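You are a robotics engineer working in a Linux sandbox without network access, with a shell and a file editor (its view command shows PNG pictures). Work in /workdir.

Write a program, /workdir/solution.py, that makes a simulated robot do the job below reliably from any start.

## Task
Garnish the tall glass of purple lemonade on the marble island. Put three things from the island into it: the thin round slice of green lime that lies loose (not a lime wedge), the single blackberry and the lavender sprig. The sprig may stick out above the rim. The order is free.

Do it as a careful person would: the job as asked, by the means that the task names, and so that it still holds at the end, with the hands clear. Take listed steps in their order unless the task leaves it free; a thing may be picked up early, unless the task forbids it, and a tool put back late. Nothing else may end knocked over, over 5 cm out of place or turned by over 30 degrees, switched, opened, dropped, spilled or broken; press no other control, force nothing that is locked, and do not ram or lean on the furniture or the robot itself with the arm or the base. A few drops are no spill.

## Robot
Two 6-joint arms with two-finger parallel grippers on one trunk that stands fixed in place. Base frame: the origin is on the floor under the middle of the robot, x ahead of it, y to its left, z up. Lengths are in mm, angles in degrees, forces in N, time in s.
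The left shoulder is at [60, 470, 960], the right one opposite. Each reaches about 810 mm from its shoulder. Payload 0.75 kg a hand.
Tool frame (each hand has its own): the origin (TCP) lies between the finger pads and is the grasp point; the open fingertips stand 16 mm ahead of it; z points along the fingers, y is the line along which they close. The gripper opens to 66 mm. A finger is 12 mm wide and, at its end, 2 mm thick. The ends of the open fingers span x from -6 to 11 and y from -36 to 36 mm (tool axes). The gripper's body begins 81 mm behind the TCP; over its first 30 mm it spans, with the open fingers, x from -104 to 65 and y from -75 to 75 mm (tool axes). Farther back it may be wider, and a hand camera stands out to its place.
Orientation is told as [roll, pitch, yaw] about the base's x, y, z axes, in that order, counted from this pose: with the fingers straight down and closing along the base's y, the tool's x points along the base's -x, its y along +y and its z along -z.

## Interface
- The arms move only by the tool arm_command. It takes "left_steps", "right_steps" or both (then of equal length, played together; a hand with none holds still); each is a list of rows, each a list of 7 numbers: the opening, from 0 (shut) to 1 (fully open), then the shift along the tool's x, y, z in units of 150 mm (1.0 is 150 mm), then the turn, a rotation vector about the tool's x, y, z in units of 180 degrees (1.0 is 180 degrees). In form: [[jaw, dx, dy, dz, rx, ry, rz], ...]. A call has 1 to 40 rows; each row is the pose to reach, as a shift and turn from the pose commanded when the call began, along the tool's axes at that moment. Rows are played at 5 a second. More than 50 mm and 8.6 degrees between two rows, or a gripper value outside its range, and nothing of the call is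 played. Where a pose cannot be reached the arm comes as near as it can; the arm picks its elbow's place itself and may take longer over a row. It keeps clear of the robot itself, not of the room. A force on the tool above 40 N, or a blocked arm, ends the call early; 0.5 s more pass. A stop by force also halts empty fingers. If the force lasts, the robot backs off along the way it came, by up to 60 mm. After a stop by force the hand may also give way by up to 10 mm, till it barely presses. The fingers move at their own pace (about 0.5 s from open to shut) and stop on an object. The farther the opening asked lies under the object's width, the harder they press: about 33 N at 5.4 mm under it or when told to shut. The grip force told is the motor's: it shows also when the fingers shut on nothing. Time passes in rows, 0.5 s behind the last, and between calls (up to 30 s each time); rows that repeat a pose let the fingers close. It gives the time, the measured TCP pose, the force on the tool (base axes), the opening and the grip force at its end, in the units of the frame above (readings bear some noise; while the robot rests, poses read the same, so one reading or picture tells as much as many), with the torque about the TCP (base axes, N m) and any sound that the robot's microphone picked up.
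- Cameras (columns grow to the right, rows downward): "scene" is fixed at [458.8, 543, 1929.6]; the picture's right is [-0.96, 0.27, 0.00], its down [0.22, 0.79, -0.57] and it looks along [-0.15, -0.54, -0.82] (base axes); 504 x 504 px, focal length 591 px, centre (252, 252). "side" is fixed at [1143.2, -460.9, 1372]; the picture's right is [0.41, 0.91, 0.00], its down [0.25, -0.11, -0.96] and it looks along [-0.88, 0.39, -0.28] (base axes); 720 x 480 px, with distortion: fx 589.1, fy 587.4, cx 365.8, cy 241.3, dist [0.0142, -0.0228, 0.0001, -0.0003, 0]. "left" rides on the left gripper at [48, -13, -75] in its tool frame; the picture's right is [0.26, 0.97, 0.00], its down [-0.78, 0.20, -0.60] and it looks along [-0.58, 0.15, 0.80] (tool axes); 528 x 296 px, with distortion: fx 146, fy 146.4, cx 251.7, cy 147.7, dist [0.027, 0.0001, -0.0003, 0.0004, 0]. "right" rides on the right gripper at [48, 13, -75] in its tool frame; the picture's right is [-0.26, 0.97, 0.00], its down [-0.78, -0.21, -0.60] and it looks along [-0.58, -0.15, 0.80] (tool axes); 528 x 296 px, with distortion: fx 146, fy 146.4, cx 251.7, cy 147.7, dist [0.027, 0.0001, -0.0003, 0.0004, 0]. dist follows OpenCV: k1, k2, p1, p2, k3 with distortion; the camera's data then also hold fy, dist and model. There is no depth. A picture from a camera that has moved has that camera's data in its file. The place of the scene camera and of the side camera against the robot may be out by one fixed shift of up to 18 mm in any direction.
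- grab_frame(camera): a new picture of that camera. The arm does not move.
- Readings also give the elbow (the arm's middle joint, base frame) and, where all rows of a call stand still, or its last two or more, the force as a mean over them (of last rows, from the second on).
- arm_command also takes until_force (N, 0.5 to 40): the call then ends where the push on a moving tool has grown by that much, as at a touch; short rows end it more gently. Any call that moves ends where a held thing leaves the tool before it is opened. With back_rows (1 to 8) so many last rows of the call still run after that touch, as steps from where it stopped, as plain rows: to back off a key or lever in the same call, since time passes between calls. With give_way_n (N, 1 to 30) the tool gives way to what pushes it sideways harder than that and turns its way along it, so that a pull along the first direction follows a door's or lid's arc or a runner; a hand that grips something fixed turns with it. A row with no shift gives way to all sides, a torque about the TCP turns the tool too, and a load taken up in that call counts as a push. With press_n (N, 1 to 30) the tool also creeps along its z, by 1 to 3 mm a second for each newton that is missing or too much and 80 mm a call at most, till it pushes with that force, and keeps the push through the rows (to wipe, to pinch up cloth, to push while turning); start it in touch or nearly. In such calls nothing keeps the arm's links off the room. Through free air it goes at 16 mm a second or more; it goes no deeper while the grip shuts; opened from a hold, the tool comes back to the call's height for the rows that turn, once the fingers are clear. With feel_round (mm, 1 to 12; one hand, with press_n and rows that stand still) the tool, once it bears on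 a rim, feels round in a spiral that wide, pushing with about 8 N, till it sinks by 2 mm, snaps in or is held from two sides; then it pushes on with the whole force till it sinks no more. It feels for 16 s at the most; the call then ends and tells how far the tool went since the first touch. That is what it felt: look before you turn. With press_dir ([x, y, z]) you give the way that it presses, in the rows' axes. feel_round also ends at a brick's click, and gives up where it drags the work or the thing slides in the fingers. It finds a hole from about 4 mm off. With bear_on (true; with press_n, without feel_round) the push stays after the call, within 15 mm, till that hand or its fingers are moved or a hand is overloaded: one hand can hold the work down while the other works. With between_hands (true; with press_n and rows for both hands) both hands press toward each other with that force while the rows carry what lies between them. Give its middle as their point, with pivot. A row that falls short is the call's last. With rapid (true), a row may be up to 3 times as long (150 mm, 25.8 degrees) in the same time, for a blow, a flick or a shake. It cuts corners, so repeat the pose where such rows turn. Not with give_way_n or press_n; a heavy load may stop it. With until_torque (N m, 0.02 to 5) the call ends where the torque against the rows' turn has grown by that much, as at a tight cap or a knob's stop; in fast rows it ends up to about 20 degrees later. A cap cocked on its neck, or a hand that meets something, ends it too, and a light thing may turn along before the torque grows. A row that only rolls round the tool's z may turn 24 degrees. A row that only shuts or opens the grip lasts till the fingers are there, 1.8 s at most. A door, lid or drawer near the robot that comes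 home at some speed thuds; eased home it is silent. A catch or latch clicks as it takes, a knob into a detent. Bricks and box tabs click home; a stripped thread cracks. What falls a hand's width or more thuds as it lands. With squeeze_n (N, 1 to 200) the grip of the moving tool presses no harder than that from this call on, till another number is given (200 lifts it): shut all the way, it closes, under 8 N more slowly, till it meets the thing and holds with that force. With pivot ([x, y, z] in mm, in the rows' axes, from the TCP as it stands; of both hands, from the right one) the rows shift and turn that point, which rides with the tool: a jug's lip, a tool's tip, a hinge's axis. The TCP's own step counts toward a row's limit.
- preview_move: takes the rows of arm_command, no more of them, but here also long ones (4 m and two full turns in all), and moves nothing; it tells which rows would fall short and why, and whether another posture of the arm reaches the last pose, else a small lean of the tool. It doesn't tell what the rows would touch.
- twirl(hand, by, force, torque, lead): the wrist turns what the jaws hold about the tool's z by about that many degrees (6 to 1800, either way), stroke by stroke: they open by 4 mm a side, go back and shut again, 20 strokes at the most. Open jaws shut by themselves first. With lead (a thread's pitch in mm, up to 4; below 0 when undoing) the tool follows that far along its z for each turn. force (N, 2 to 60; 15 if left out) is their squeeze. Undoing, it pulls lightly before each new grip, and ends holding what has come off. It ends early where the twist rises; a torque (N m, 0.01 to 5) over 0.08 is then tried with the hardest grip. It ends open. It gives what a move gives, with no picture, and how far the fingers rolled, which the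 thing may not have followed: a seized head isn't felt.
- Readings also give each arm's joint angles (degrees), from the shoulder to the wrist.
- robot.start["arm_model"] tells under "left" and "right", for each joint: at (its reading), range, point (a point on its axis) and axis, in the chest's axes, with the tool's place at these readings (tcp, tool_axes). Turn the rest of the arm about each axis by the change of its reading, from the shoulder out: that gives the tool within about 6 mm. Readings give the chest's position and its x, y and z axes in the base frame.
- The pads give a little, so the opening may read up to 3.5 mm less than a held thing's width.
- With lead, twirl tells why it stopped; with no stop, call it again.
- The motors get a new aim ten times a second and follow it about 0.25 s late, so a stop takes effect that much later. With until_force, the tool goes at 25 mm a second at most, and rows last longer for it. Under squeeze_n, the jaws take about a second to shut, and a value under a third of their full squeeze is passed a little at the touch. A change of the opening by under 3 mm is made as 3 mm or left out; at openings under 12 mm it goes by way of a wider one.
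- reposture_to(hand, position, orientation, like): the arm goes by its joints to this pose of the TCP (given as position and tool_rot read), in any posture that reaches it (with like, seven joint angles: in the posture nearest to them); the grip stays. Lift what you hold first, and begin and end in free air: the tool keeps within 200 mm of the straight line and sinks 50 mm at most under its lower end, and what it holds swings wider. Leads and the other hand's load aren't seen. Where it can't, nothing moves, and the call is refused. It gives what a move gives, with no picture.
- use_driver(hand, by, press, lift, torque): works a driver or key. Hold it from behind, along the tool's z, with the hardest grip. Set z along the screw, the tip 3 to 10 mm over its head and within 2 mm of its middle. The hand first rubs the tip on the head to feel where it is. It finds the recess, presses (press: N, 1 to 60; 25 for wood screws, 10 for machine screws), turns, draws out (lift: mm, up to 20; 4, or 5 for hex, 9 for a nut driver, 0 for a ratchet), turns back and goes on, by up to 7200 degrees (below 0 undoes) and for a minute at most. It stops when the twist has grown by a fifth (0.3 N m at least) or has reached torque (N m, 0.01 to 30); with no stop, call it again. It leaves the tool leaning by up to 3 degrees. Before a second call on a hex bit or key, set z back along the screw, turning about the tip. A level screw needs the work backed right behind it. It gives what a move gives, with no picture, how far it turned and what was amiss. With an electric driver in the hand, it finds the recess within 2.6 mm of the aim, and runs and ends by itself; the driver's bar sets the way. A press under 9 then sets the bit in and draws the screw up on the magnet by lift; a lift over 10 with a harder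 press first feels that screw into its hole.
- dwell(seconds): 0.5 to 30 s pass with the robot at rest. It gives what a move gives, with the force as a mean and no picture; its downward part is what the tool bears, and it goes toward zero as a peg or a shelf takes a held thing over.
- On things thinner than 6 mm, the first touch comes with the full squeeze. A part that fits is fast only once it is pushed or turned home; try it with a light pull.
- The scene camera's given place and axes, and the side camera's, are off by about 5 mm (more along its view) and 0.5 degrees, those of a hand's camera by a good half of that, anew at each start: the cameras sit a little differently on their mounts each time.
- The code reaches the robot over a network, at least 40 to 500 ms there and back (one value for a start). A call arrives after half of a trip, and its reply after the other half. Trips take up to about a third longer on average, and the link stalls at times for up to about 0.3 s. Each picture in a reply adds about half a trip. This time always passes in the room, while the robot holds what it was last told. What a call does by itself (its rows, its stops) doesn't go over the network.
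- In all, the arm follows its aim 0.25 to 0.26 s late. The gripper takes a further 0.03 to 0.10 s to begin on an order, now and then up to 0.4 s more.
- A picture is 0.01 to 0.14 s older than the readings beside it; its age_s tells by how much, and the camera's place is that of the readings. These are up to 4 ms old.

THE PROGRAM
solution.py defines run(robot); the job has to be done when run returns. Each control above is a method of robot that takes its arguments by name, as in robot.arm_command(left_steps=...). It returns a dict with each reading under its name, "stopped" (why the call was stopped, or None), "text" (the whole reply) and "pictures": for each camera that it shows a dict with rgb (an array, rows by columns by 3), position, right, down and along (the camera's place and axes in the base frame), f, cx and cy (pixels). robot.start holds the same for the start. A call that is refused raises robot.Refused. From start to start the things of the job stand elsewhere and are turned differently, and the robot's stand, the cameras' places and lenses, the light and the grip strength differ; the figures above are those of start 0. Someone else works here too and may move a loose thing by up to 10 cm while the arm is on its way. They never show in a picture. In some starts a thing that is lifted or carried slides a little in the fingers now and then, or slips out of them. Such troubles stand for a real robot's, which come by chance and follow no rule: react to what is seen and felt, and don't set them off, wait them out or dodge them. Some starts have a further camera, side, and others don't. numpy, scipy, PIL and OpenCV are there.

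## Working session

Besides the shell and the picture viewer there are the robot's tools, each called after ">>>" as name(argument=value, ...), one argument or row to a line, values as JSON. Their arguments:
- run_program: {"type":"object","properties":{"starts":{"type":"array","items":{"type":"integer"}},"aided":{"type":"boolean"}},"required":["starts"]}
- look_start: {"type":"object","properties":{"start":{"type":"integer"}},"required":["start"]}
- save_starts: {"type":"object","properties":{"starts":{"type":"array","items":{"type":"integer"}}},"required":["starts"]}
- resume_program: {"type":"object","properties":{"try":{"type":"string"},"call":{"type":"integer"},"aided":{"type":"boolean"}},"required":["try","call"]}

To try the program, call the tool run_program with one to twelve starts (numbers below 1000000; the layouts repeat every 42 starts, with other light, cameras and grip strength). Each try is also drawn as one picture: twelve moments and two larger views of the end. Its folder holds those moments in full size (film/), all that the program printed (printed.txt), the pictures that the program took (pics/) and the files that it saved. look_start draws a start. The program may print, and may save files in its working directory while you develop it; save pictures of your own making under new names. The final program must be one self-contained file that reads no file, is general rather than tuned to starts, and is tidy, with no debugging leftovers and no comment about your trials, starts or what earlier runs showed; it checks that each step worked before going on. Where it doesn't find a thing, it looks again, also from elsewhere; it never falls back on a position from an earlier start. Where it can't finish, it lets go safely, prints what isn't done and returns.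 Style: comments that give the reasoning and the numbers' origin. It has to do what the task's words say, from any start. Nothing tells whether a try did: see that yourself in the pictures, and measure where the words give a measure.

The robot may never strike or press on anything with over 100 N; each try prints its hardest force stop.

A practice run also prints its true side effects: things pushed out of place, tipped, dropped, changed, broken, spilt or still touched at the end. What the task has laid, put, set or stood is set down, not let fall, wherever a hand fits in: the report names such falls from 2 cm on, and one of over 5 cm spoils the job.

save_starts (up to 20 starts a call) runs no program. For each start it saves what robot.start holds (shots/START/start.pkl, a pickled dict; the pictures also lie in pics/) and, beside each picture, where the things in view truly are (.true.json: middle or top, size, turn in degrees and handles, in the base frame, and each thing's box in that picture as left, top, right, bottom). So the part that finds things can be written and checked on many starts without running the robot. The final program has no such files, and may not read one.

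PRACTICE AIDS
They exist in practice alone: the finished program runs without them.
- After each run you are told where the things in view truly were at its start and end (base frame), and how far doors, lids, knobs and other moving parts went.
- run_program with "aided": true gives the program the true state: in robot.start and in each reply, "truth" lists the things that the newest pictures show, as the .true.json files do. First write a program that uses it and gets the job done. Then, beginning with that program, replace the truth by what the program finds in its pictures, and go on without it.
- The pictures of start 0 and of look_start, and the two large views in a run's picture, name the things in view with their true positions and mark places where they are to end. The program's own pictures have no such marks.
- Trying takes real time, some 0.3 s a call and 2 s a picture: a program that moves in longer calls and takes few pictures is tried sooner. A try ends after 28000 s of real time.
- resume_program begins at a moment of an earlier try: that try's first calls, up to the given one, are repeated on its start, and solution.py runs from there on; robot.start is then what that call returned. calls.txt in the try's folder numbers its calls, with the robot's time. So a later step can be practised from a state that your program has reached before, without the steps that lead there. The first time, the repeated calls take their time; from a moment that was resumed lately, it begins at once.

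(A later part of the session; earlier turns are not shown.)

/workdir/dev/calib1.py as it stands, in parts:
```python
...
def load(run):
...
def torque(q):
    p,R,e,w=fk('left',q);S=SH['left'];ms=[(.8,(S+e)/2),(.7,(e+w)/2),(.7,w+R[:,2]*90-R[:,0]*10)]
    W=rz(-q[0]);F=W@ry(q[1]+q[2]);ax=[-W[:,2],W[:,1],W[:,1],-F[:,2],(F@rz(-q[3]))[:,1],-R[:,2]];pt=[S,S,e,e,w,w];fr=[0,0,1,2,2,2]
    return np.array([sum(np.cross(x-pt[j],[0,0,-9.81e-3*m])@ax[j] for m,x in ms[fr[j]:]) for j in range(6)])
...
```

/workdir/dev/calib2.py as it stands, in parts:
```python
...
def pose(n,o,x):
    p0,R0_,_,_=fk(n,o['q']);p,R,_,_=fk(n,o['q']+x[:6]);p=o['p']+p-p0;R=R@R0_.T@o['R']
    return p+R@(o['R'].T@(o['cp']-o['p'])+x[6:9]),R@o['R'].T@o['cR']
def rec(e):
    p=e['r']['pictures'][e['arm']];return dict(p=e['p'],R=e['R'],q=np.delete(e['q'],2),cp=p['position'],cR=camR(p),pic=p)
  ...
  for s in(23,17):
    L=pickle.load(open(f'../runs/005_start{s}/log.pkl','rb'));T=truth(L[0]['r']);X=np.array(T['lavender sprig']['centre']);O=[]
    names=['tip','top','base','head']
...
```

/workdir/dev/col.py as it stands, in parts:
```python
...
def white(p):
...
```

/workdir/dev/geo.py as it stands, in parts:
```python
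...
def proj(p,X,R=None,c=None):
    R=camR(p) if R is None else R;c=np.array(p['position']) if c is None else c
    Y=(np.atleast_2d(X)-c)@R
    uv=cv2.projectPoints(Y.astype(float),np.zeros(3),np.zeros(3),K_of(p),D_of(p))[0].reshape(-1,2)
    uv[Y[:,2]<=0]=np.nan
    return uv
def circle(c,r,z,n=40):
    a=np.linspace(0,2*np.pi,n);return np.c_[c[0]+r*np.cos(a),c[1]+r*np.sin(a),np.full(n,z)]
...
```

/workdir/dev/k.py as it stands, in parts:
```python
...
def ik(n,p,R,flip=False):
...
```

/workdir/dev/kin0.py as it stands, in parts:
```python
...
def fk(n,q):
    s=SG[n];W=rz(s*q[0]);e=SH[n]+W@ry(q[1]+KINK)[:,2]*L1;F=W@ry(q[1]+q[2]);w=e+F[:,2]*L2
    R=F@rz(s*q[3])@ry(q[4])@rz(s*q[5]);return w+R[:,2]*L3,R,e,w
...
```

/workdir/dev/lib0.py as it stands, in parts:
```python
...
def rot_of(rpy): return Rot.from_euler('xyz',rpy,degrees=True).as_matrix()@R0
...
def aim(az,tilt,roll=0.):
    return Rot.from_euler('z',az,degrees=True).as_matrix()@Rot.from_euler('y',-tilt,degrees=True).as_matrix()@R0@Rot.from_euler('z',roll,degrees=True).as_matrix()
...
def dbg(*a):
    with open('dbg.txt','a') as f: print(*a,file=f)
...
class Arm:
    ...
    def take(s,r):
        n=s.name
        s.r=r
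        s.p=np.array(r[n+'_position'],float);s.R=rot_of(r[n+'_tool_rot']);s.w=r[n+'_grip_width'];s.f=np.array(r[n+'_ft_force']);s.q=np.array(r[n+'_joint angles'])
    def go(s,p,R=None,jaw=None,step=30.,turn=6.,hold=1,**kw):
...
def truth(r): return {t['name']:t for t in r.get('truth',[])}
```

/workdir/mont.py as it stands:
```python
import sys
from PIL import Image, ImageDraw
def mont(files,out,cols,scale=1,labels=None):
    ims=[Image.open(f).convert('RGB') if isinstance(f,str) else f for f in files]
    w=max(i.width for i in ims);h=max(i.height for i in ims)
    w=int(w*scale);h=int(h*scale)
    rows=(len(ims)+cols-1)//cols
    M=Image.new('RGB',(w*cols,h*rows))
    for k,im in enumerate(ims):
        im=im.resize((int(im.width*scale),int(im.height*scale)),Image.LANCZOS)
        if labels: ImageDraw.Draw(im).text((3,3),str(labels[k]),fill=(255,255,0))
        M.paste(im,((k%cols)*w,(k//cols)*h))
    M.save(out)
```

>>> run_program(
  starts=[23],
  aided=true,
)

```text
start 23: the program ran to its end; ended at 104 s after 94 calls; force stops 0; side effects: blackberry broken; picture: runs/006_start23/film.png
truly, at the start (base frame, mm): lime slice middle [480.0, 301.0, 919.0], turned -6.0 degrees; tall cocktail glass middle [446.0, 28.0, 994.0], turned 90.0 degrees; blackberry middle [416.0, 256.0, 927.0], turned -146.0 degrees; lavender sprig middle [423.0, -181.0, 927.0], turned 96.0 degrees; large shaker tin middle [365.0, 488.0, 1003.0], turned 90.0 degrees; small glass jug middle [438.0, 604.0, 948.0], turned 90.0 degrees; copper teapot handle middle [643.0, -448.0, 1091.0], turned to -0.0 degrees (shut -124.0, open 124.0); small shaker tin middle [596.0, 563.0, 977.0], turned 90.0 degrees; small glass lid middle [643.0, -448.0, 1046.0], turned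 90.0 degrees; ribbed glass teapot middle [633.0, -432.0, 975.0], turned 123.0 degrees; sugar syrup cup middle [641.0, 406.0, 965.0], turned 90.0 degrees; black napkin middle [578.0, 676.0, 917.0], its own corners [[671.0, 610.0, 916.0], [672.0, 616.0, 917.0], [664.0, 614.0, 918.0], [664.0, 616.0, 919.0]], 26% lying open; wide glass lid middle [609.0, 666.0, 935.0], turned 90.0 degrees; long bar spoon middle [607.0, 723.0, 921.0], turned -175.0 degrees
truly, at the end (base frame, mm): lime slice middle [458.0, 24.0, 1050.0], turned -54.0 degrees; tall cocktail glass middle [445.0, 28.0, 994.0], turned 89.0 degrees; lavender sprig middle [423.0, -181.0, 927.0], turned 96.0 degrees; ice cube middle [440.0, 46.0, 1037.0], turned -125.0 degrees; ice cube middle [425.0, 26.0, 1043.0], turned -84.0 degrees; large shaker tin middle [365.0, 488.0, 1003.0], turned 90.0 degrees; hibiscus saucer middle [610.0, -75.0, 925.0], turned 90.0 degrees; lime wedge middle [608.0, 109.0, 950.0], turned -130.0 degrees; round glass teapot middle [682.0, -295.0, 961.0], turned 118.0 degrees; copper teapot handle middle [643.0, -448.0, 1091.0], turned to -0.0 degrees (shut -124.0, open 124.0); lime wedge middle [650.0, 77.0, 950.0], turned -70.0 degrees; small glass lid middle [643.0, -448.0, 1046.0], turned 90.0 degrees; lemon slice middle [695.0, 145.0, 960.0], turned -120.0 degrees; lemon slice middle [697.0, 155.0, 953.0], turned -170.0 degrees; ribbed glass teapot middle [633.0, -432.0, 975.0], turned 123.0 degrees; lemon slice middle [698.0, 149.0, 947.0], turned 140.0 degrees
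truly, parts that move: copper teapot handle turns from -124 (shut) to 124 (open) degrees: -0 at the start, -0 to -0 on the way, -0 at the end; island linen drawer slides from 0 (shut) to 400 (open) mm: 0 at the start, 0 to 0 on the way, 0 at the end
clear -0.9373902107362255 [ 42.41747309  23.47689363  84.36017982   6.95770744  62.00901545
 -33.6851464 ]
clear 1.0 [ 44.88495607  30.33383906  72.1591361    0.          77.50702484
 151.50482102]
```

```bash
cd /workdir/runs/006_start23; python3 - <<'E'
import re
for l in open('dbg.txt'):
    l=l.rstrip()
    if ' go ' in l:
        m=re.match(r'(\w+) go (\[.*?\]) got (\[.*?\]) err (\[.*?\]) rot (\[.*?\]) F (\[.*?\]) w (\S+) (\S+) stop (.*) pics.* t (\S+)',l)
        print(m[1][0],'err',re.sub(' +',' ',m[4]),'F',re.sub(' +',' ',m[6]),'w',m[7],m[8],m[9],m[10])
    elif 'true' in l:
        l=l.replace('.0','').replace(', ',',').replace("'",'')
        t=l.split('|')
        if len(t[0].split('[')[0].strip())>5:
            parts=re.findall(r'\(.*?\)',t[1]);
            parts=[p for p in parts if not any(s in p for s in('[480,301,919]','[416,256,927]','[423,-181,927]'))]
            print(t[0],parts,t[1].split(')]')[1])
    else: print(l[:200])
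E
```

```text
l err [-3.9 0.5 -0.9] F [ -9.9 5. -13.2] w 66.0 0.1 None 1.6
l err [-1.4 1. 2.1] F [0. 1.8 6. ] w 66.0 0.1 None 3.1
l err [-0.7 -0.9 6.5] F [ 0.9 -2.4 7.3] w 66.0 0.0 None 5.1
l err [-0.9 -1. 5.5] F [ 0.9 -2. 7.6] w 66.0 0.1 None 6.2
l err [0.8 0.6 4.3] F [ 2.6 -2.9 7.9] w 66.0 0.1 None 7.9
l err [1.9 1.1 4.2] F [ 1.6 -1.1 7.1] w 66.0 0.2 None 9.0
l err [ 2.5 1.1 13.8] F [-4.6 2.2 -2.4] w 65.9 0.1 stopped in row 8 (left hand): the force on the tool changed by as much as was asked; the commanded pose now lies on the row's line, as far along as the tool got 11.2
t: 11.2
left_position: [414.8, 257.3, 935.2]
left_tool_rot: [-1.5, -20.6, -28.7]
left_ft_force: [-4.6, 2.2, -2.4]
left_ft_torque: [-0.25, -0.36, 0.01]
left_grip_width: 65.9
left_grasp_force: 0.1
left_
   true touch [415.9 257.2 933.6]  []  [446,28,994] [[427,38,1041],[458,34,1038],[451,8,1040]]
l err [-2.1 0.8 -2.3] F [-1.1 1.2 -4.1] w 66.0 0.1 None 12.3
   true up [413.8 258.1 933.3]  []  [446,28,994] [[427,38,1041],[458,34,1038],[451,8,1040]]
l err [-3.1 0.8 -1.9] F [ 2.7 -1.1 -0.7] w 18.9 2.3 None 17.8
   true shut [412.8 258.1 933.7]  ['(blac,[415,255,927],-146,0,[-1,-2,7])']  [446,28,994] [[427,38,1041],[458,34,1038],[451,8,1040]]
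l err [ -4.4 1.8 -11.9] F [ -0.1 1.3 -10.4] w 18.9 2.3 None 19.9
   true lift [411.9 259.6 963.8]  ['(blac,[414,256,957],-146,1,[-1,-2,8])']  [446,28,994] [[427,38,1041],[458,34,1038],[451,8,1040]]
l err [ 1.5 -1.1 -9.4] F [ -0.4 1.5 -11. ] w 18.9 2.7 None 21.9
l err [-0.1 3.3 -0.3] F [-17.1 21. -14.9] w 18.9 2.3 None 24.2
l err [-0.6 3.2 0.1] F [-17.2 20.6 -14.8] w 18.9 2.3 None 25.4
l err [ 0.7 -2.8 -9.5] F [ 6.5 -7.7 0.8] w 15.6 8.8 None 28.5
l err [ -0. -1.6 -16.6] F [-4.1 7. -9.4] w 14.6 3.9 None 29.6
l err [ 0.6 -2.4 -14.5] F [ 13.1 -14.4 5.7] w 21.6 0.0 None 31.4
   true open [ 442.3   32.7 1071.2]  ['(blac,[460,35,940],36,93,[63,15,115])']  [445,27,994] [[437,13,1042],[459,35,1040],[429,28,1024]]
   true dwell [ 442.3   32.8 1071.2]  ['(blac,[459,38,938],50,106,[67,16,116])']  [445,27,994] [[458,34,1042],[435,14,1041],[431,33,1027]]
   true dwell [ 442.2   32.9 1071.3]  ['(blac,[459,38,938],50,106,[67,16,116])']  [445,27,994] [[437,15,1041],[459,33,1041],[435,34,1027]]
l err [-1. 1.8 -0.9] F [-17.4 20. -14.4] w 21.6 0.0 None 35.6
   true dwell [ 441.4   33.7 1120.6]  ['(blac,[459,38,938],50,106,[96,16,155])']  [445,27,994] [[437,36,1039],[433,12,1041],[465,25,1042]]
l err [ 1.9 -5.2 -5.9] F [ 10.8 -12.1 7.3] w 21.6 0.2 None 40.6
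l err [-2.3 -2.1 5.2] F [ 2.1 -2.7 6.4] w 66.0 0.0 None 43.0
l err [-2.1 -1.1 6.5] F [ 1.7 -2.8 7.9] w 66.0 0.1 None 44.1
l err [-0.8 0.7 6.9] F [ 3.5 -0.8 7.7] w 66.0 0.0 None 45.7
l err [-0.4 0.7 6.5] F [ 3.3 -1.5 7.3] w 66.0 0.0 None 46.9
l err [-1.4 0.8 17.4] F [-5.5 2.2 -5. ] w 66.0 0.0 stopped in row 8 (left hand): the force on the tool changed by as much as was asked; the commanded pose now lies on the row's line, as far along as the tool got 49.1
t: 49.1
left_position: [476.5, 301.6, 934.5]
left_tool_rot: [-2.3, -20.2, -19.3]
left_ft_force: [-5.5, 2.2, -5.0]
left_ft_torque: [-0.23, -0.34, 0.01]
left_grip_width: 66.0
left_grasp_force: 0.0
left_
   true touch [477.4 301.6 932.5]  []  [445,27,994] [[437,36,1039]]
l err [-1.9 0.9 -1.9] F [-7.1 2.5 -4.2] w 66.0 0.1 None 50.1
   true up [475.5 302.6 932.7]  []  [445,27,994] [[437,36,1039]]
l err [-2.5 0.7 -1.2] F [-2.5 1.8 0.2] w 37.7 3.6 None 54.3
   true shut [474.9 302.4 933.4]  ['(lime,[480,299,919],-6,0,[-1,-1,16])']  [445,27,994] [[437,36,1039]]
l err [ -2.7 0.6 -14. ] F [ -0.5 1.4 -10.6] w 37.7 3.4 None 56.3
   true lift [475.  302.7 960.6]  ['(lime,[479,300,946],-5,1,[-0,-1,15])']  [445,27,994] [[437,36,1039],[465,25,1042]]
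l err [ 3.7 -0.9 -13.6] F [ -0.6 1.1 -10.7] w 37.7 3.8 None 58.3
l err [-0.6 1.5 -1.4] F [-16.4 19. -12.9] w 37.5 3.1 None 60.9
l err [-0.7 0.4 -0.7] F [-17.6 21.4 -13.9] w 37.5 3.0 None 62.0
l err [-0.7 -0.9 0. ] F [-11.1 13.4 -8.6] w 37.5 3.1 None 63.2
l err [ 1.9 -3.4 -1.5] F [ 16.4 -18.1 14.2] w 37.3 2.6 None 65.8
l err [ 1.9 -3.9 -3.3] F [ 13.3 -15.4 11.6] w 36.0 1.9 None 67.4
l err [ 1.5 -3.1 -0.7] F [ 5.5 -5.9 4.6] w 43.0 0.1 None 69.2
   true open [ 442.    32.5 1077. ]  ['(lime,[453,26,1051],-31,6,[5,4,28])']  [443,30,995] [[430,15,1038]]
   true dwell [ 441.9   32.6 1077. ]  ['(lime,[453,26,1051],-31,6,[5,4,28])']  [443,30,995] [[430,15,1038]]
   true dwell [ 441.8   32.7 1077.1]  ['(lime,[453,26,1051],-31,6,[4,4,29])']  [443,30,995] [[430,15,1038]]
l err [-0.2 0.6 -0.5] F [-16.4 20.1 -14.5] w 43.0 0.0 None 73.7
   true dwell [ 442.1   32.5 1121.2]  ['(lime,[458,29,1048],-45,7,[31,9,68])']  [445,28,994] [[428,18,1041]]
l err [ 2.6 -7.6 -4.1] F [ 11.3 -12.3 8.3] w 43.0 0.1 None 78.6
r err [ 2.1 0.3 -4.8] F [6.8 1.1 5.9] w 66.0 0.1 None 80.4
r err [-0.5 -0.5 -1.9] F [ -9.4 -11.5 -10.9] w 66.0 0.0 None 83.1
r err [-2.1 -1.4 -2. ] F [-11.7 -13.4 -6.2] w 66.0 0.0 None 86.5
r err [-1.5 -2. -0.8] F [-13.1 -14.4 -4.4] w 40.0 0.2 None 87.8
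r err [-1.3 -0.8 -1. ] F [-13.5 -16.4 -6.3] w 40.0 0.0 None 89.0
r err [0.1 0.6 2.4] F [2.1 2.8 6.1] w 40.0 0.0 None 90.6
r err [-0.4 0.5 1. ] F [3.6 3. 5.4] w 40.0 0.2 None 91.8
r err [-0.8 0.3 -0.6] F [ -9.9 -10.5 -2.2] w 40.0 0.0 None 92.9
r err [-2.1 -0.8 22.8] F [-10.1 -10. -4.6] w 40.0 0.0 stopped in row 3 (right hand): the force on the tool changed by as much as was asked; the commanded pose now lies on the row's line, as far along as the tool got 94.1
t: 94.1
left_position: [348.6, 193.5, 1146.7]
left_tool_rot: [-1.9, -23.9, -38.7]
left_ft_force: [-0.7, 1.7, -2.6]
left_ft_torque: [-0.11, -0.15, 0.01]
left_grip_width: 43.0
left_grasp_force: 0.1
left
   true touch [ 408.9 -124.   945.9]  ['(lime,[458,24,1050],-54,5,[154,5,-106])']  [445,28,994] [[425,26,1043],[440,46,1037]]
r err [ 0.2 -0.2 3.5] F [-12.4 -13.1 -4.9] w 40.0 0.1 None 95.2
r err [1.1 0.1 5.9] F [-10.7 -10.9 -2.3] w 0.0 0.1 None 99.7
   true shut [ 410.  -123.8  953.8]  ['(lime,[458,24,1050],-54,5,[154,4,-99])']  [445,28,994] [[425,26,1043],[440,46,1037]]
r err [ 1.3 0.1 -1.1] F [-10.5 -9.2 -6.9] w 0.0 0.1 None 101.6
   true lift [ 410.  -123.8  986.9]  ['(lime,[458,24,1050],-54,5,[154,5,-67])']  [445,28,994] [[425,26,1043],[440,46,1037]]
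r err [ 3.9 2. -5.6] F [-1.3 -0.2 -8.2] w 0.0 0.1 None 103.7
```

```bash
cd /workdir/dev; python3 -c "
from geo import *
L=pickle.load(open('../runs/006_start23/log.pkl','rb'))
ims=[];lab=[]
for e in L[1:]:
    for c,p in e['r']['pictures'].items():
        if e['tag'] in('touch','shut','lift','in','open','after') and c!='scene':
            im=Image.fromarray(p['rgb'])
            if c=='side':
                uv=proj(p,e['p'])[0].astype(int);im=im.crop((uv[0]-80,uv[1]-50,uv[0]+80,uv[1]+70)).resize((320,240),Image.BICUBIC)
            else: im=im.crop((100,0,420,240))
            ims.append(im);lab.append(e['tag'])
mont(ims,'../m1.png',5,1,lab)
"
```

```text
(no output)
```

View /workdir/m1.png

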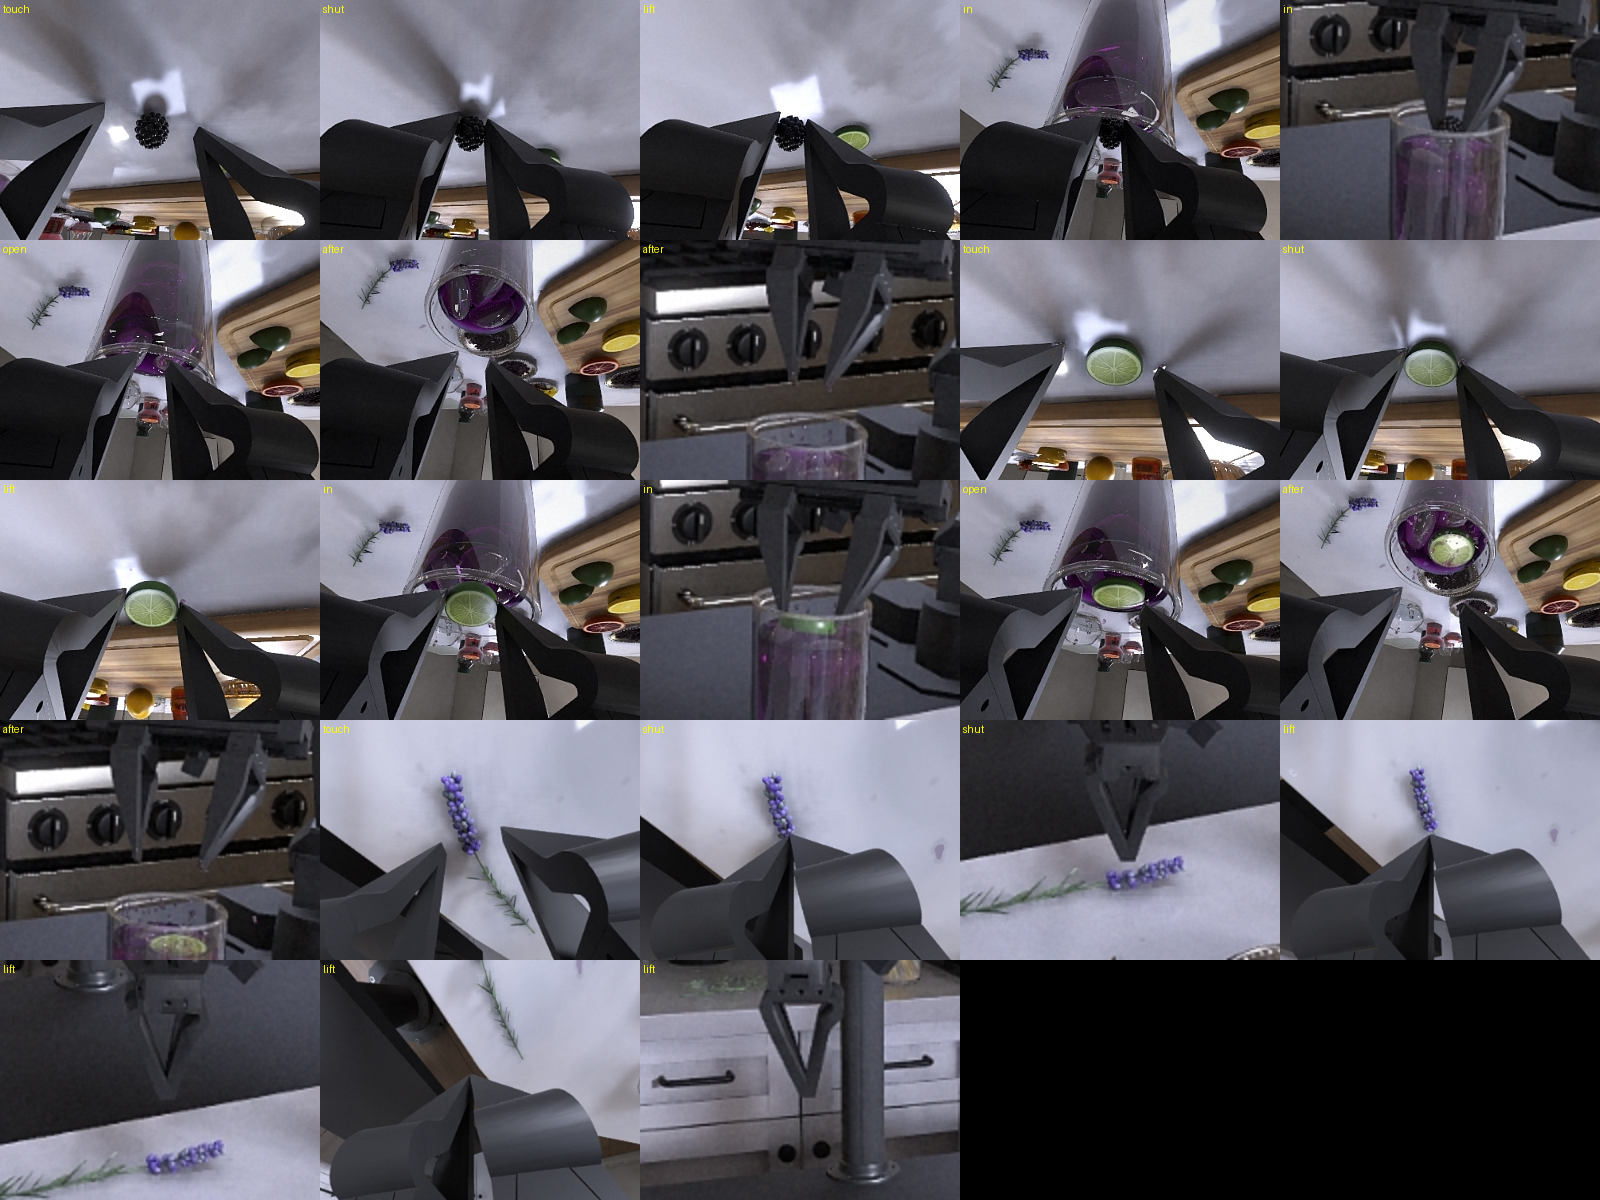

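```bash
cd /workdir/dev; cat > lag1.py <<'E'
from calib1 import *
import re
np.set_printoptions(precision=2,suppress=True,linewidth=170)
def arr(s): return np.array(s.strip('[]').split(),float)
import matplotlib; matplotlib.use('Agg'); import matplotlib.pyplot as plt
fig,ax=plt.subplots(4,6,figsize=(17,10))
for a,(s,n) in enumerate([(23,'left'),(23,'right'),(17,'left'),(17,'right')]):
    L=pickle.load(open(f'../runs/005_start{s}/log.pkl','rb'))[1:]
    prev=None;D=[]
    for l in open(f'../runs/005_start{s}/dbg.txt'):
        m=re.match(r'(\w+) go (\[.*?\]) got (\[.*?\]) err (\[.*?\]) rot (\[.*?\])',l)
        if not m or m[1]!=n: continue
        c,g,rot=arr(m[2]),arr(m[3]),arr(m[5])
        e=[e for e in L if e['arm']==n and np.abs(e['p']-g).max()<.01]
        if not e: prev=None;continue
        e=e[0];Rc=Rot.from_rotvec(-rot,degrees=True).as_matrix()@e['R']
        qc=ik(n,c,Rc);qm=ik(n,e['p'],e['R'])
        if prev is not None and np.linalg.norm(prev[0]-c)>5:
            rv=Rot.from_matrix(Rc.T@prev[1]).as_rotvec();qb=ik(n,c+(prev[0]-c)*.1,Rc@Rot.from_rotvec(rv*.1).as_matrix())
            D.append((qc-qb,qm-qc,torque(qm)))
        prev=(c,Rc)
    D=np.array(D)
    for j in range(6): ax[a,j].scatter(np.clip(D[:,0,j],-3,3),D[:,1,j],c=D[:,2,j],s=14);ax[a,j].grid();ax[a,j].set_title(f'{s}{n} j{j}')
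plt.tight_layout();plt.savefig('../m1.png',dpi=80)
E
python3 lag1.py
```

```text
Traceback (most recent call last):
  File "/workdir/dev/lag1.py", line 5, in <module>
    import matplotlib; matplotlib.use('Agg'); import matplotlib.pyplot as plt
    ^^^^^^^^^^^^^^^^^
ModuleNotFoundError: No module named 'matplotlib'
```

View /workdir/m1.png

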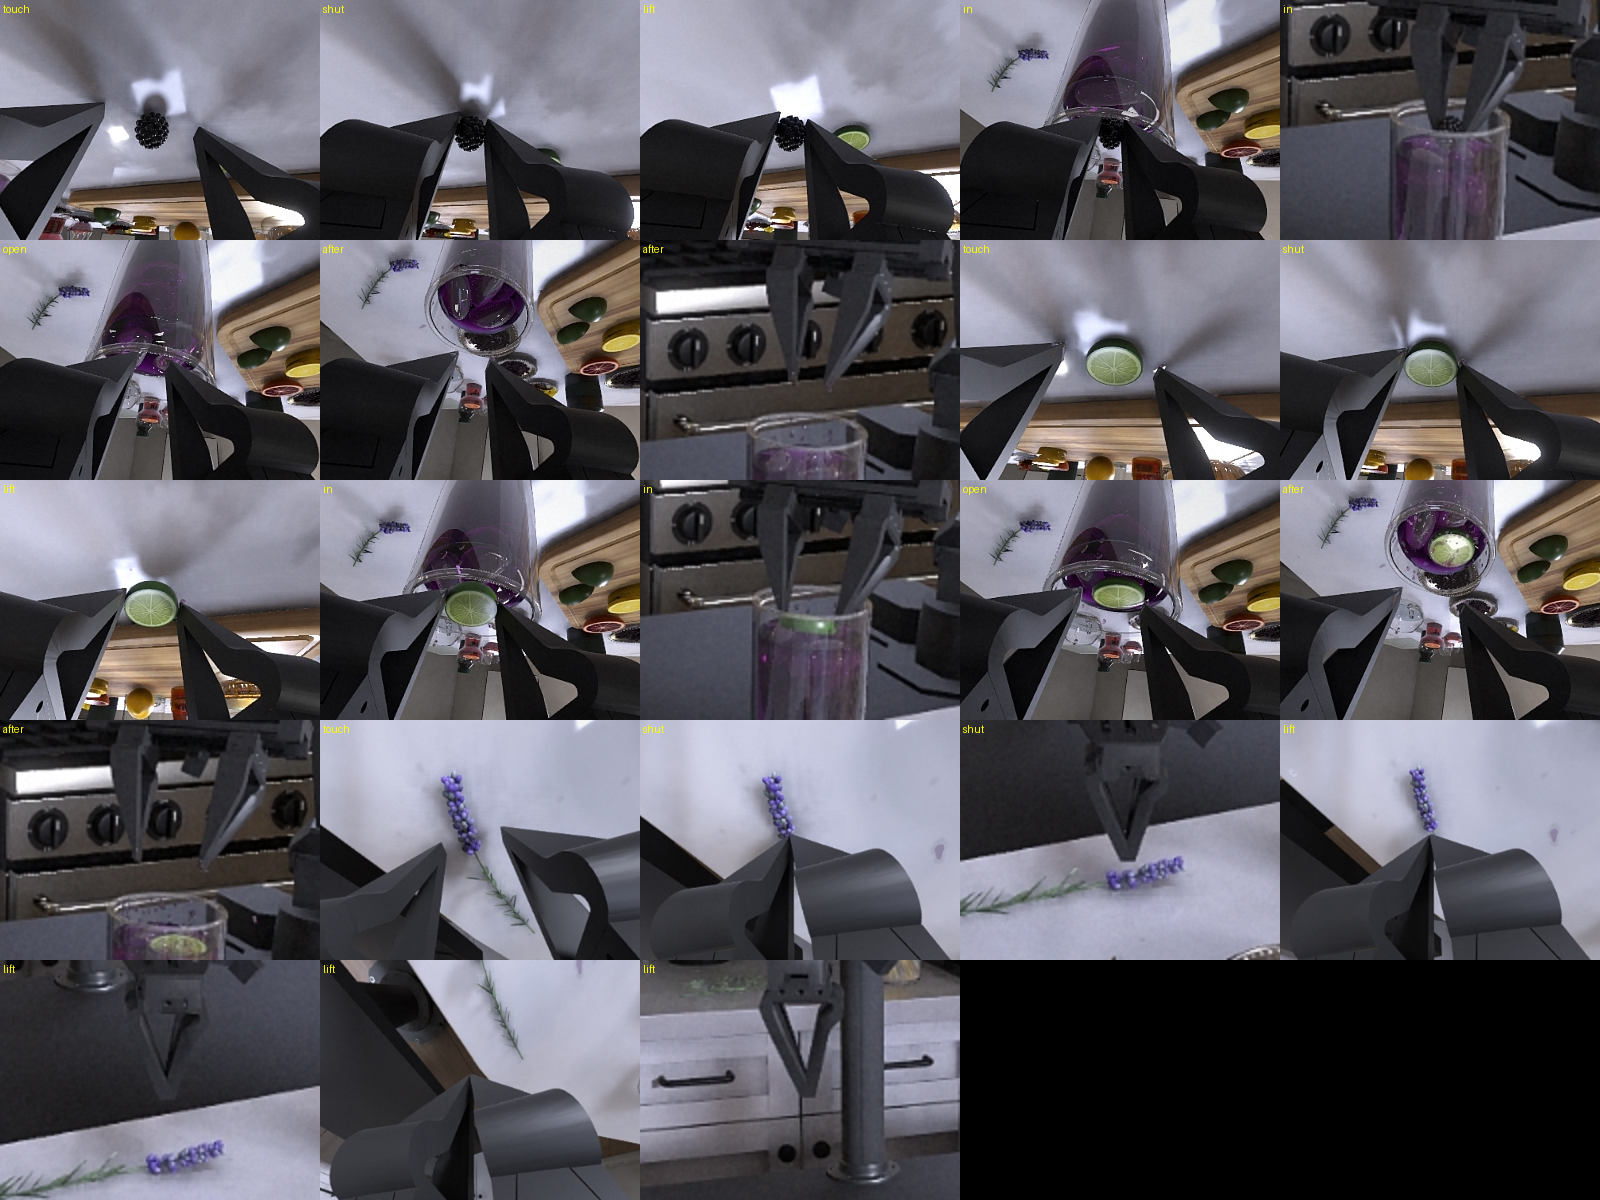

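```bash
cd /workdir/dev; python3 - <<'E'
s=open('lag1.py').read()
s=s.replace("import matplotlib; matplotlib.use('Agg'); import matplotlib.pyplot as plt\nfig,ax=plt.subplots(4,6,figsize=(17,10))\n","")
s=s[:s.index("    for j in range(6): ax")]+'''    print(s,n)
    for j in range(6):
        o=''
        for sg in(1,-1):
            k=D[:,0,j]*sg>.1
            if k.sum()>2:
                A=np.c_[np.ones(k.sum()),D[k,2,j]];c=np.linalg.lstsq(A,D[k,1,j],rcond=None)[0]
                o+=f' | dir {sg:+d} n{k.sum():2d} lag {D[k,1,j].mean():+.2f} sd {D[k,1,j].std():.2f} fit {c} res {(A@c-D[k,1,j]).std():.2f}'
        print('  j',j,o)
'''
open('lag1.py','w').write(s)
E
python3 lag1.py
```

```text
23 left
  j 0  | dir +1 n 8 lag +0.08 sd 0.10 fit [0.08 0.  ] res 0.10 | dir -1 n 9 lag +0.39 sd 0.11 fit [0.39 0.  ] res 0.11
  j 1  | dir +1 n12 lag +0.08 sd 0.41 fit [-0.1   0.04] res 0.40 | dir -1 n 5 lag +1.49 sd 0.30 fit [0.83 0.18] res 0.20
  j 2  | dir +1 n 6 lag -0.24 sd 0.26 fit [ 0.31 -0.16] res 0.26 | dir -1 n11 lag +0.29 sd 0.26 fit [-0.01  0.09] res 0.25
  j 3  | dir +1 n 5 lag -0.87 sd 0.24 fit [-0.76  0.49] res 0.21 | dir -1 n10 lag -0.31 sd 0.21 fit [-0.36  0.58] res 0.15
  j 4  | dir +1 n12 lag +0.08 sd 0.29 fit [ 0.17 -0.43] res 0.28 | dir -1 n 5 lag +0.26 sd 0.21 fit [ 0.27 -0.02] res 0.21
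  j 5  | dir +1 n 8 lag -0.11 sd 0.13 fit [-0.12  0.85] res 0.12 | dir -1 n 9 lag +0.35 sd 0.30 fit [0.4 6. ] res 0.27
23 right
  j 0  | dir +1 n15 lag +0.17 sd 0.13 fit [0.17 0.  ] res 0.13 | dir -1 n13 lag +0.45 sd 0.14 fit [0.45 0.  ] res 0.14
  j 1  | dir +1 n18 lag -0.03 sd 0.65 fit [-0.84  0.16] res 0.63 | dir -1 n11 lag +1.47 sd 0.37 fit [0.42 0.27] res 0.15
  j 2  | dir +1 n13 lag -0.09 sd 0.20 fit [-0.72  0.19] res 0.19 | dir -1 n15 lag +0.71 sd 0.48 fit [-3.33  1.25] res 0.44
  j 3  | dir +1 n16 lag -0.72 sd 0.31 fit [-0.71  0.19] res 0.31 | dir -1 n12 lag -0.52 sd 0.29 fit [-0.57  0.38] res 0.29
  j 4  | dir +1 n18 lag -0.14 sd 0.20 fit [-0.07 -0.26] res 0.20 | dir -1 n 9 lag +0.31 sd 0.21 fit [0.29 0.06] res 0.21
  j 5  | dir +1 n14 lag +0.13 sd 0.37 fit [0.13 0.34] res 0.37 | dir -1 n15 lag +0.43 sd 0.33 fit [ 0.42 -2.6 ] res 0.33
17 left
  j 0  | dir +1 n 9 lag +0.19 sd 0.14 fit [0.19 0.  ] res 0.14 | dir -1 n 6 lag +0.52 sd 0.19 fit [0.52 0.  ] res 0.19
  j 1  | dir +1 n12 lag +0.21 sd 0.71 fit [-1.19  0.3 ] res 0.59 | dir -1 n 5 lag +1.81 sd 0.33 fit [0.84 0.24] res 0.16
  j 2  | dir +1 n 8 lag -0.33 sd 0.29 fit [-0.93  0.18] res 0.29 | dir -1 n 8 lag +0.33 sd 0.21 fit [-0.87  0.37] res 0.19
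  j 3  | dir +1 n 6 lag -0.89 sd 0.19 fit [-0.87  0.35] res 0.19 | dir -1 n 9 lag -0.32 sd 0.22 fit [-0.59  1.08] res 0.13
  j 4  | dir +1 n10 lag -0.01 sd 0.29 fit [ 0.19 -0.78] res 0.27 | dir -1 n 7 lag +0.60 sd 0.16 fit [0.48 0.43] res 0.15
  j 5  | dir +1 n 8 lag -0.15 sd 0.17 fit [-0.13  1.74] res 0.16 | dir -1 n 9 lag +0.47 sd 0.31 fit [0.46 1.87] res 0.30
17 right
  j 0  | dir +1 n14 lag +0.17 sd 0.19 fit [0.17 0.  ] res 0.19 | dir -1 n14 lag +0.40 sd 0.10 fit [0.4 0. ] res 0.10
  j 1  | dir +1 n21 lag +0.14 sd 0.76 fit [-0.28  0.1 ] res 0.75 | dir -1 n 8 lag +1.54 sd 0.29 fit [0.83 0.2 ] res 0.13
  j 2  | dir +1 n12 lag -0.23 sd 0.15 fit [-0.78  0.16] res 0.15 | dir -1 n17 lag +0.57 sd 0.47 fit [ 0.72 -0.05] res 0.47
  j 3  | dir +1 n13 lag -0.65 sd 0.17 fit [-0.64  0.03] res 0.17 | dir -1 n14 lag -0.26 sd 0.29 fit [-0.37  0.7 ] res 0.25
  j 4  | dir +1 n19 lag -0.06 sd 0.31 fit [ 0.05 -0.49] res 0.30 | dir -1 n 9 lag +0.42 sd 0.20 fit [0.   1.41] res 0.13
  j 5  | dir +1 n16 lag -0.07 sd 0.26 fit [-0.07  0.36] res 0.26 | dir -1 n13 lag +0.40 sd 0.24 fit [ 0.39 -5.86] res 0.23
```

```bash
cd /workdir/dev; cat > e5.py <<'E'
def run(robot):
    L=Arm(robot,'left')
    L.go([320,380,1200],aim(-20,10));L.go([380,200,1150],aim(-40,35))
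    def jm(dq,n=1,hold=1,prof=None):
        q0=ik('left',L.cp,L.cR);rows=[]
        ts=list(np.arange(1,n+1)/n if prof is None else prof)+[1]*hold
        for t in ts:
            p,R,_,_=fk('left',q0+np.array(dq)*t)
            rows.append([1.,*map(float,L.cR.T@(p-L.cp)/150),*map(float,Rot.from_matrix(L.cR.T@R).as_rotvec(degrees=True)/180)])
        r=robot.arm_command(left_steps=rows);L.take(r);L.cp,L.cR=p,R
        qm=ik('left',L.p,L.R);return qm-q0-dq
    for j in (1,2,0,4,3):
        e=np.eye(6)[j];o=[]
        for sg in(-1,1,-1) if j<3 else (-1,1):
            o.append([round(float(jm(e*sg*.4)[j]),2) for k in range(7 if j in(1,2) else 4)])
        dbg('slow',j,o)
    for j in(1,2):
        e=np.eye(6)[j]
        for n in(2,4,10):
            dbg('fast',j,n,[np.round(jm(e*sg*6,n),2).tolist() for sg in(-1,1)])
        t=np.arange(1,7)/6;pr=1-(1-t)**2.5
        dbg('ease',j,[np.round(jm(e*sg*6,prof=pr),2).tolist() for sg in(-1,1)])
    jm(-np.eye(6)[1]*3,4)
    for k in range(4):
        r=robot.dwell(seconds=2);L.take(r);dbg('dwell',np.round(ik('left',L.p,L.R)-ik('left',L.cp,L.cR),2))
    for k in range(3): dbg('still',np.round(jm(np.zeros(6),3),2))
    q=ik('left',L.cp,L.cR)
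    r=robot.reposture_to(hand='left',position=[380,220,1180],orientation=[0,-35,-40]);L.take(r);L.cp=np.array([380,220,1180.]);L.cR=rot_of([0,-35,-40])
    dbg('repost',r['t'],np.round(ik('left',L.p,L.R)-ik('left',L.cp,L.cR),2),r['text'][:100])
    for j in(1,2,0,3):
        e=np.eye(6)[j];dbg('after',j,[np.round(jm(e*sg*5,8),2).tolist() for sg in(-1,1)])
E
cat lib0.py kin0.py e5.py > ../solution.py
```

```text
(no output)
```

>>> run_program(
  starts=[23],
)

```text
start 23: the program ran to its end; ended at 136 s after 105 calls; force stops 0; side effects: none; picture: runs/007_start23/film.png
truly, at the start (base frame, mm): lime slice middle [480.0, 301.0, 919.0], turned -6.0 degrees; tall cocktail glass middle [446.0, 28.0, 994.0], turned 90.0 degrees; blackberry middle [416.0, 256.0, 927.0], turned -146.0 degrees; lavender sprig middle [423.0, -181.0, 927.0], turned 96.0 degrees; large shaker tin middle [365.0, 488.0, 1003.0], turned 90.0 degrees; small glass jug middle [438.0, 604.0, 948.0], turned 90.0 degrees; copper teapot handle middle [643.0, -448.0, 1091.0], turned to -0.0 degrees (shut -124.0, open 124.0); small shaker tin middle [596.0, 563.0, 977.0], turned 90.0 degrees; small glass lid middle [643.0, -448.0, 1046.0], turned 90.0 degrees; ribbed glass teapot middle [633.0, -432.0, 975.0], turned 123.0 degrees; sugar syrup cup middle [641.0, 406.0, 965.0], turned 90.0 degrees; black napkin middle [578.0, 676.0, 917.0], its own corners [[671.0, 610.0, 916.0], [672.0, 616.0, 917.0], [664.0, 614.0, 918.0], [664.0, 616.0, 919.0]], 26% lying open; wide glass lid middle [609.0, 666.0, 935.0], turned 90.0 degrees; long bar spoon middle [607.0, 723.0, 921.0], turned -175.0 degrees
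truly, at the end (base frame, mm): lime slice middle [480.0, 301.0, 919.0], turned -6.0 degrees; tall cocktail glass middle [446.0, 28.0, 994.0], turned 90.0 degrees; blackberry middle [416.0, 256.0, 927.0], turned -146.0 degrees; lavender sprig middle [423.0, -181.0, 927.0], turned 96.0 degrees; ice cube middle [427.0, 38.0, 1041.0], turned -120.0 degrees; ice cube middle [458.0, 34.0, 1038.0], turned 27.0 degrees; ice cube middle [451.0, 8.0, 1040.0], turned 6.0 degrees; large shaker tin middle [365.0, 488.0, 1003.0], turned 90.0 degrees; lime wedge middle [608.0, 109.0, 950.0], turned -130.0 degrees; copper teapot handle middle [643.0, -448.0, 1091.0], turned to -0.0 degrees (shut -124.0, open 124.0); small glass lid middle [643.0, -448.0, 1046.0], turned 90.0 degrees; lime wedge middle [650.0, 77.0, 950.0], turned -70.0 degrees; sugar syrup cup middle [641.0, 406.0, 965.0], turned 90.0 degrees; lemon slice middle [695.0, 145.0, 960.0], turned -120.0 degrees; lemon slice middle [697.0, 155.0, 953.0], turned -170.0 degrees; ribbed glass teapot middle [633.0, -432.0, 975.0], turned 123.0 degrees
truly, parts that move: copper teapot handle turns from -124 (shut) to 124 (open) degrees: -0 at the start, -0 to -0 on the way, -0 at the end
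```

```bash
cd /workdir/runs; cat 007_start23/dbg.txt
```

```text
left go [ 320.  380. 1200.] got [ 316.   380.1 1199. ] err [-4.   0.1 -1. ] rot [0.4 0.5 0.2] F [ -9.6   5.  -13. ] w 66.0 0.1 stop None pics [] t 1.6 2.2
left go [ 380.  200. 1150.] got [ 380.   201.2 1152.1] err [0.  1.2 2.1] rot [ 0.3 -0.2  0.1] F [1.3 0.9 7.8] w 66.0 0.1 stop None pics [] t 3.7 1.6
slow 1 [[0.29, 0.68, 1.04, 1.45, 1.48, 1.52, 1.73], [1.25, 0.87, 0.45, 0.09, -0.32, -0.41, -0.29], [0.11, 0.54, 0.91, 1.32, 1.31, 1.38, 1.43]]
slow 2 [[0.31, 0.47, 0.56, 0.45, 0.73, 0.39, 0.7], [0.27, -0.14, -0.51, -0.78, -0.66, -0.57, -0.55], [-0.2, 0.22, 0.44, 0.14, 0.2, 0.52, 0.7]]
slow 0 [[0.57, 0.35, 0.28, 0.37], [0.11, 0.24, 0.34, 0.23], [0.62, 0.84, 0.61, 0.68]]
slow 4 [[0.56, 0.89, 0.52, 0.7], [0.18, 0.32, -0.06, -0.29]]
slow 3 [[-0.2, -0.52, -0.44, -0.18], [-0.85, -0.35, -0.75, -0.71]]
fast 1 2 [[0.31, 1.34, -0.08, -0.61, 0.14, -0.04], [0.27, -0.2, -0.03, -0.33, 0.34, -0.13]]
fast 1 4 [[0.52, 1.49, -0.05, -1.16, 0.27, 0.49], [0.63, -0.17, -0.07, -0.85, 0.15, 0.53]]
fast 1 10 [[0.56, 1.4, -0.16, -1.04, 0.47, 0.54], [0.6, 0.06, -0.07, -1.05, 0.22, 0.59]]
ease 1 [[0.49, 1.47, -0.19, -1.02, 0.33, 0.41], [0.5, -0.02, -0.18, -0.83, 0.4, 0.5]]
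fast 2 2 [[0.39, -0.1, 1.01, -0.95, -0.1, 0.31], [0.47, -0.01, -0.49, -0.78, -0.0, 0.3]]
fast 2 4 [[0.49, 0.02, 0.16, -0.85, 0.43, 0.47], [0.44, 0.02, -0.75, -0.79, 0.34, 0.21]]
fast 2 10 [[0.22, 0.16, 0.01, -0.22, 0.53, -0.06], [0.36, 0.19, -0.4, -0.77, 0.11, 0.06]]
ease 2 [[0.29, 0.23, -0.04, -0.42, 0.51, 0.01], [0.37, 0.16, -0.68, -0.67, 0.22, 0.03]]
dwell [ 0.32  1.39 -0.29 -0.37  0.1  -0.07]
dwell [ 0.32  1.32 -0.23 -0.37  0.11 -0.06]
dwell [ 0.32  1.27 -0.16 -0.37  0.09 -0.07]
dwell [ 0.33  1.23 -0.12 -0.37  0.09 -0.06]
still [ 0.34  1.22 -0.13 -0.38  0.11 -0.04]
still [ 0.35  1.17 -0.04 -0.39  0.08 -0.03]
still [ 0.36  1.16 -0.05 -0.4   0.1  -0.02]
repost 116.7 [ 0.32 -0.16  1.06 -0.47 -0.51  0.32] t: 116.7
left_position: [378.9, 219.9, 1174.7]
left_tool_rot: [0.3, -34.6, -40.1]
left_ft_force: [-1
after 1 [[0.18, 1.89, 0.4, -0.12, 0.3, 0.26], [0.05, 0.05, 0.42, 0.15, 0.23, -0.02]]
after 2 [[0.07, 0.22, 0.81, -0.08, 0.26, 0.04], [0.03, 0.25, -0.02, 0.08, 0.17, -0.17]]
after 0 [[0.01, 0.29, 0.08, 0.09, 0.13, -0.2], [-0.3, 0.32, 0.05, -0.09, 0.22, 0.1]]
after 3 [[0.01, 0.35, 0.09, 0.3, 0.17, 0.09], [0.04, 0.34, 0.35, -0.05, 0.01, 0.03]]
```

```bash
cd /workdir/dev; cat > gl1.py <<'E'
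from calib2 import *
np.set_printoptions(precision=1,suppress=True)
cal=pickle.load(open('cal.pkl','rb'))
V=[]
for s in(23,17):
    L=pickle.load(open(f'../runs/005_start{s}/log.pkl','rb'));g=np.array(truth(L[0]['r'])['tall cocktail glass']['centre'])
    for e in L[1:]:
        if e['tag']=='g' and e['arm']=='left':
            o=rec(e);c,R=pose(e['arm'],o,cal[s,e['arm']]);p=o['pic'];wv,lv=white(p)
            im=cv2.GaussianBlur(p['rgb'].astype(np.float32)/wv.astype(np.float32),(0,0),.6);r,gg,b=im.transpose(2,0,1)
            V.append((p,c,R,g,np.clip((np.minimum(r,b)-gg)/(im.mean(2)+.15*lv),0,.2)))
def sil(p,c,R,g,x):
    P=np.vstack([circle(g,x[0],x[1]),circle(g,x[2],x[3])]);uv=proj(p,P,R,c)
    return uv[cv2.convexHull(uv.astype(np.float32),returnPoints=False).ravel()]
def score(x):
    t=0
    for p,c,R,g,m in V:
        h=sil(p,c,R,g,x)
        M=np.zeros(m.shape,np.uint8);cv2.fillConvexPoly(M,np.round(np.clip(h,-2000,2000)*16).astype(np.int32),255,cv2.LINE_AA,4)
        t+=((m-.06)*M/255).sum()*np.linalg.norm(c-g)**2/146**2
    return -t
from scipy.optimize import minimize
f=minimize(score,[33,1047,26,930],method='Powell',options=dict(xtol=.01));print(f.x)
ims=[]
for p,c,R,g,m in [V[k] for k in(4,8,12,14,16,18)]:
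    s=3;im=Image.fromarray(p['rgb']).resize((528*s,296*s),Image.BICUBIC);d=ImageDraw.Draw(im)
    for P,col in((circle(g,40,1073,30),'red'),(circle(g,35,1073,30),'yellow'),(circle(g,f.x[0],f.x[1],30),'cyan'),(circle(g,f.x[2],f.x[3],30),'cyan')):
        for u,v in (proj(p,P,R,c)+.5)*s: d.ellipse([u-1,v-1,u+1,v+1],fill=col)
    u=(proj(p,[g[0],g[1],1040],R,c)[0]*s).astype(int);ims.append(im.crop((u[0]-200,max(u[1]-220,0),u[0]+200,max(u[1]-220,0)+400)))
mont(ims,'../m1.png',3)
E
python3 gl1.py
```

```text
[  31.9 1053.3   25.   930.6]
```

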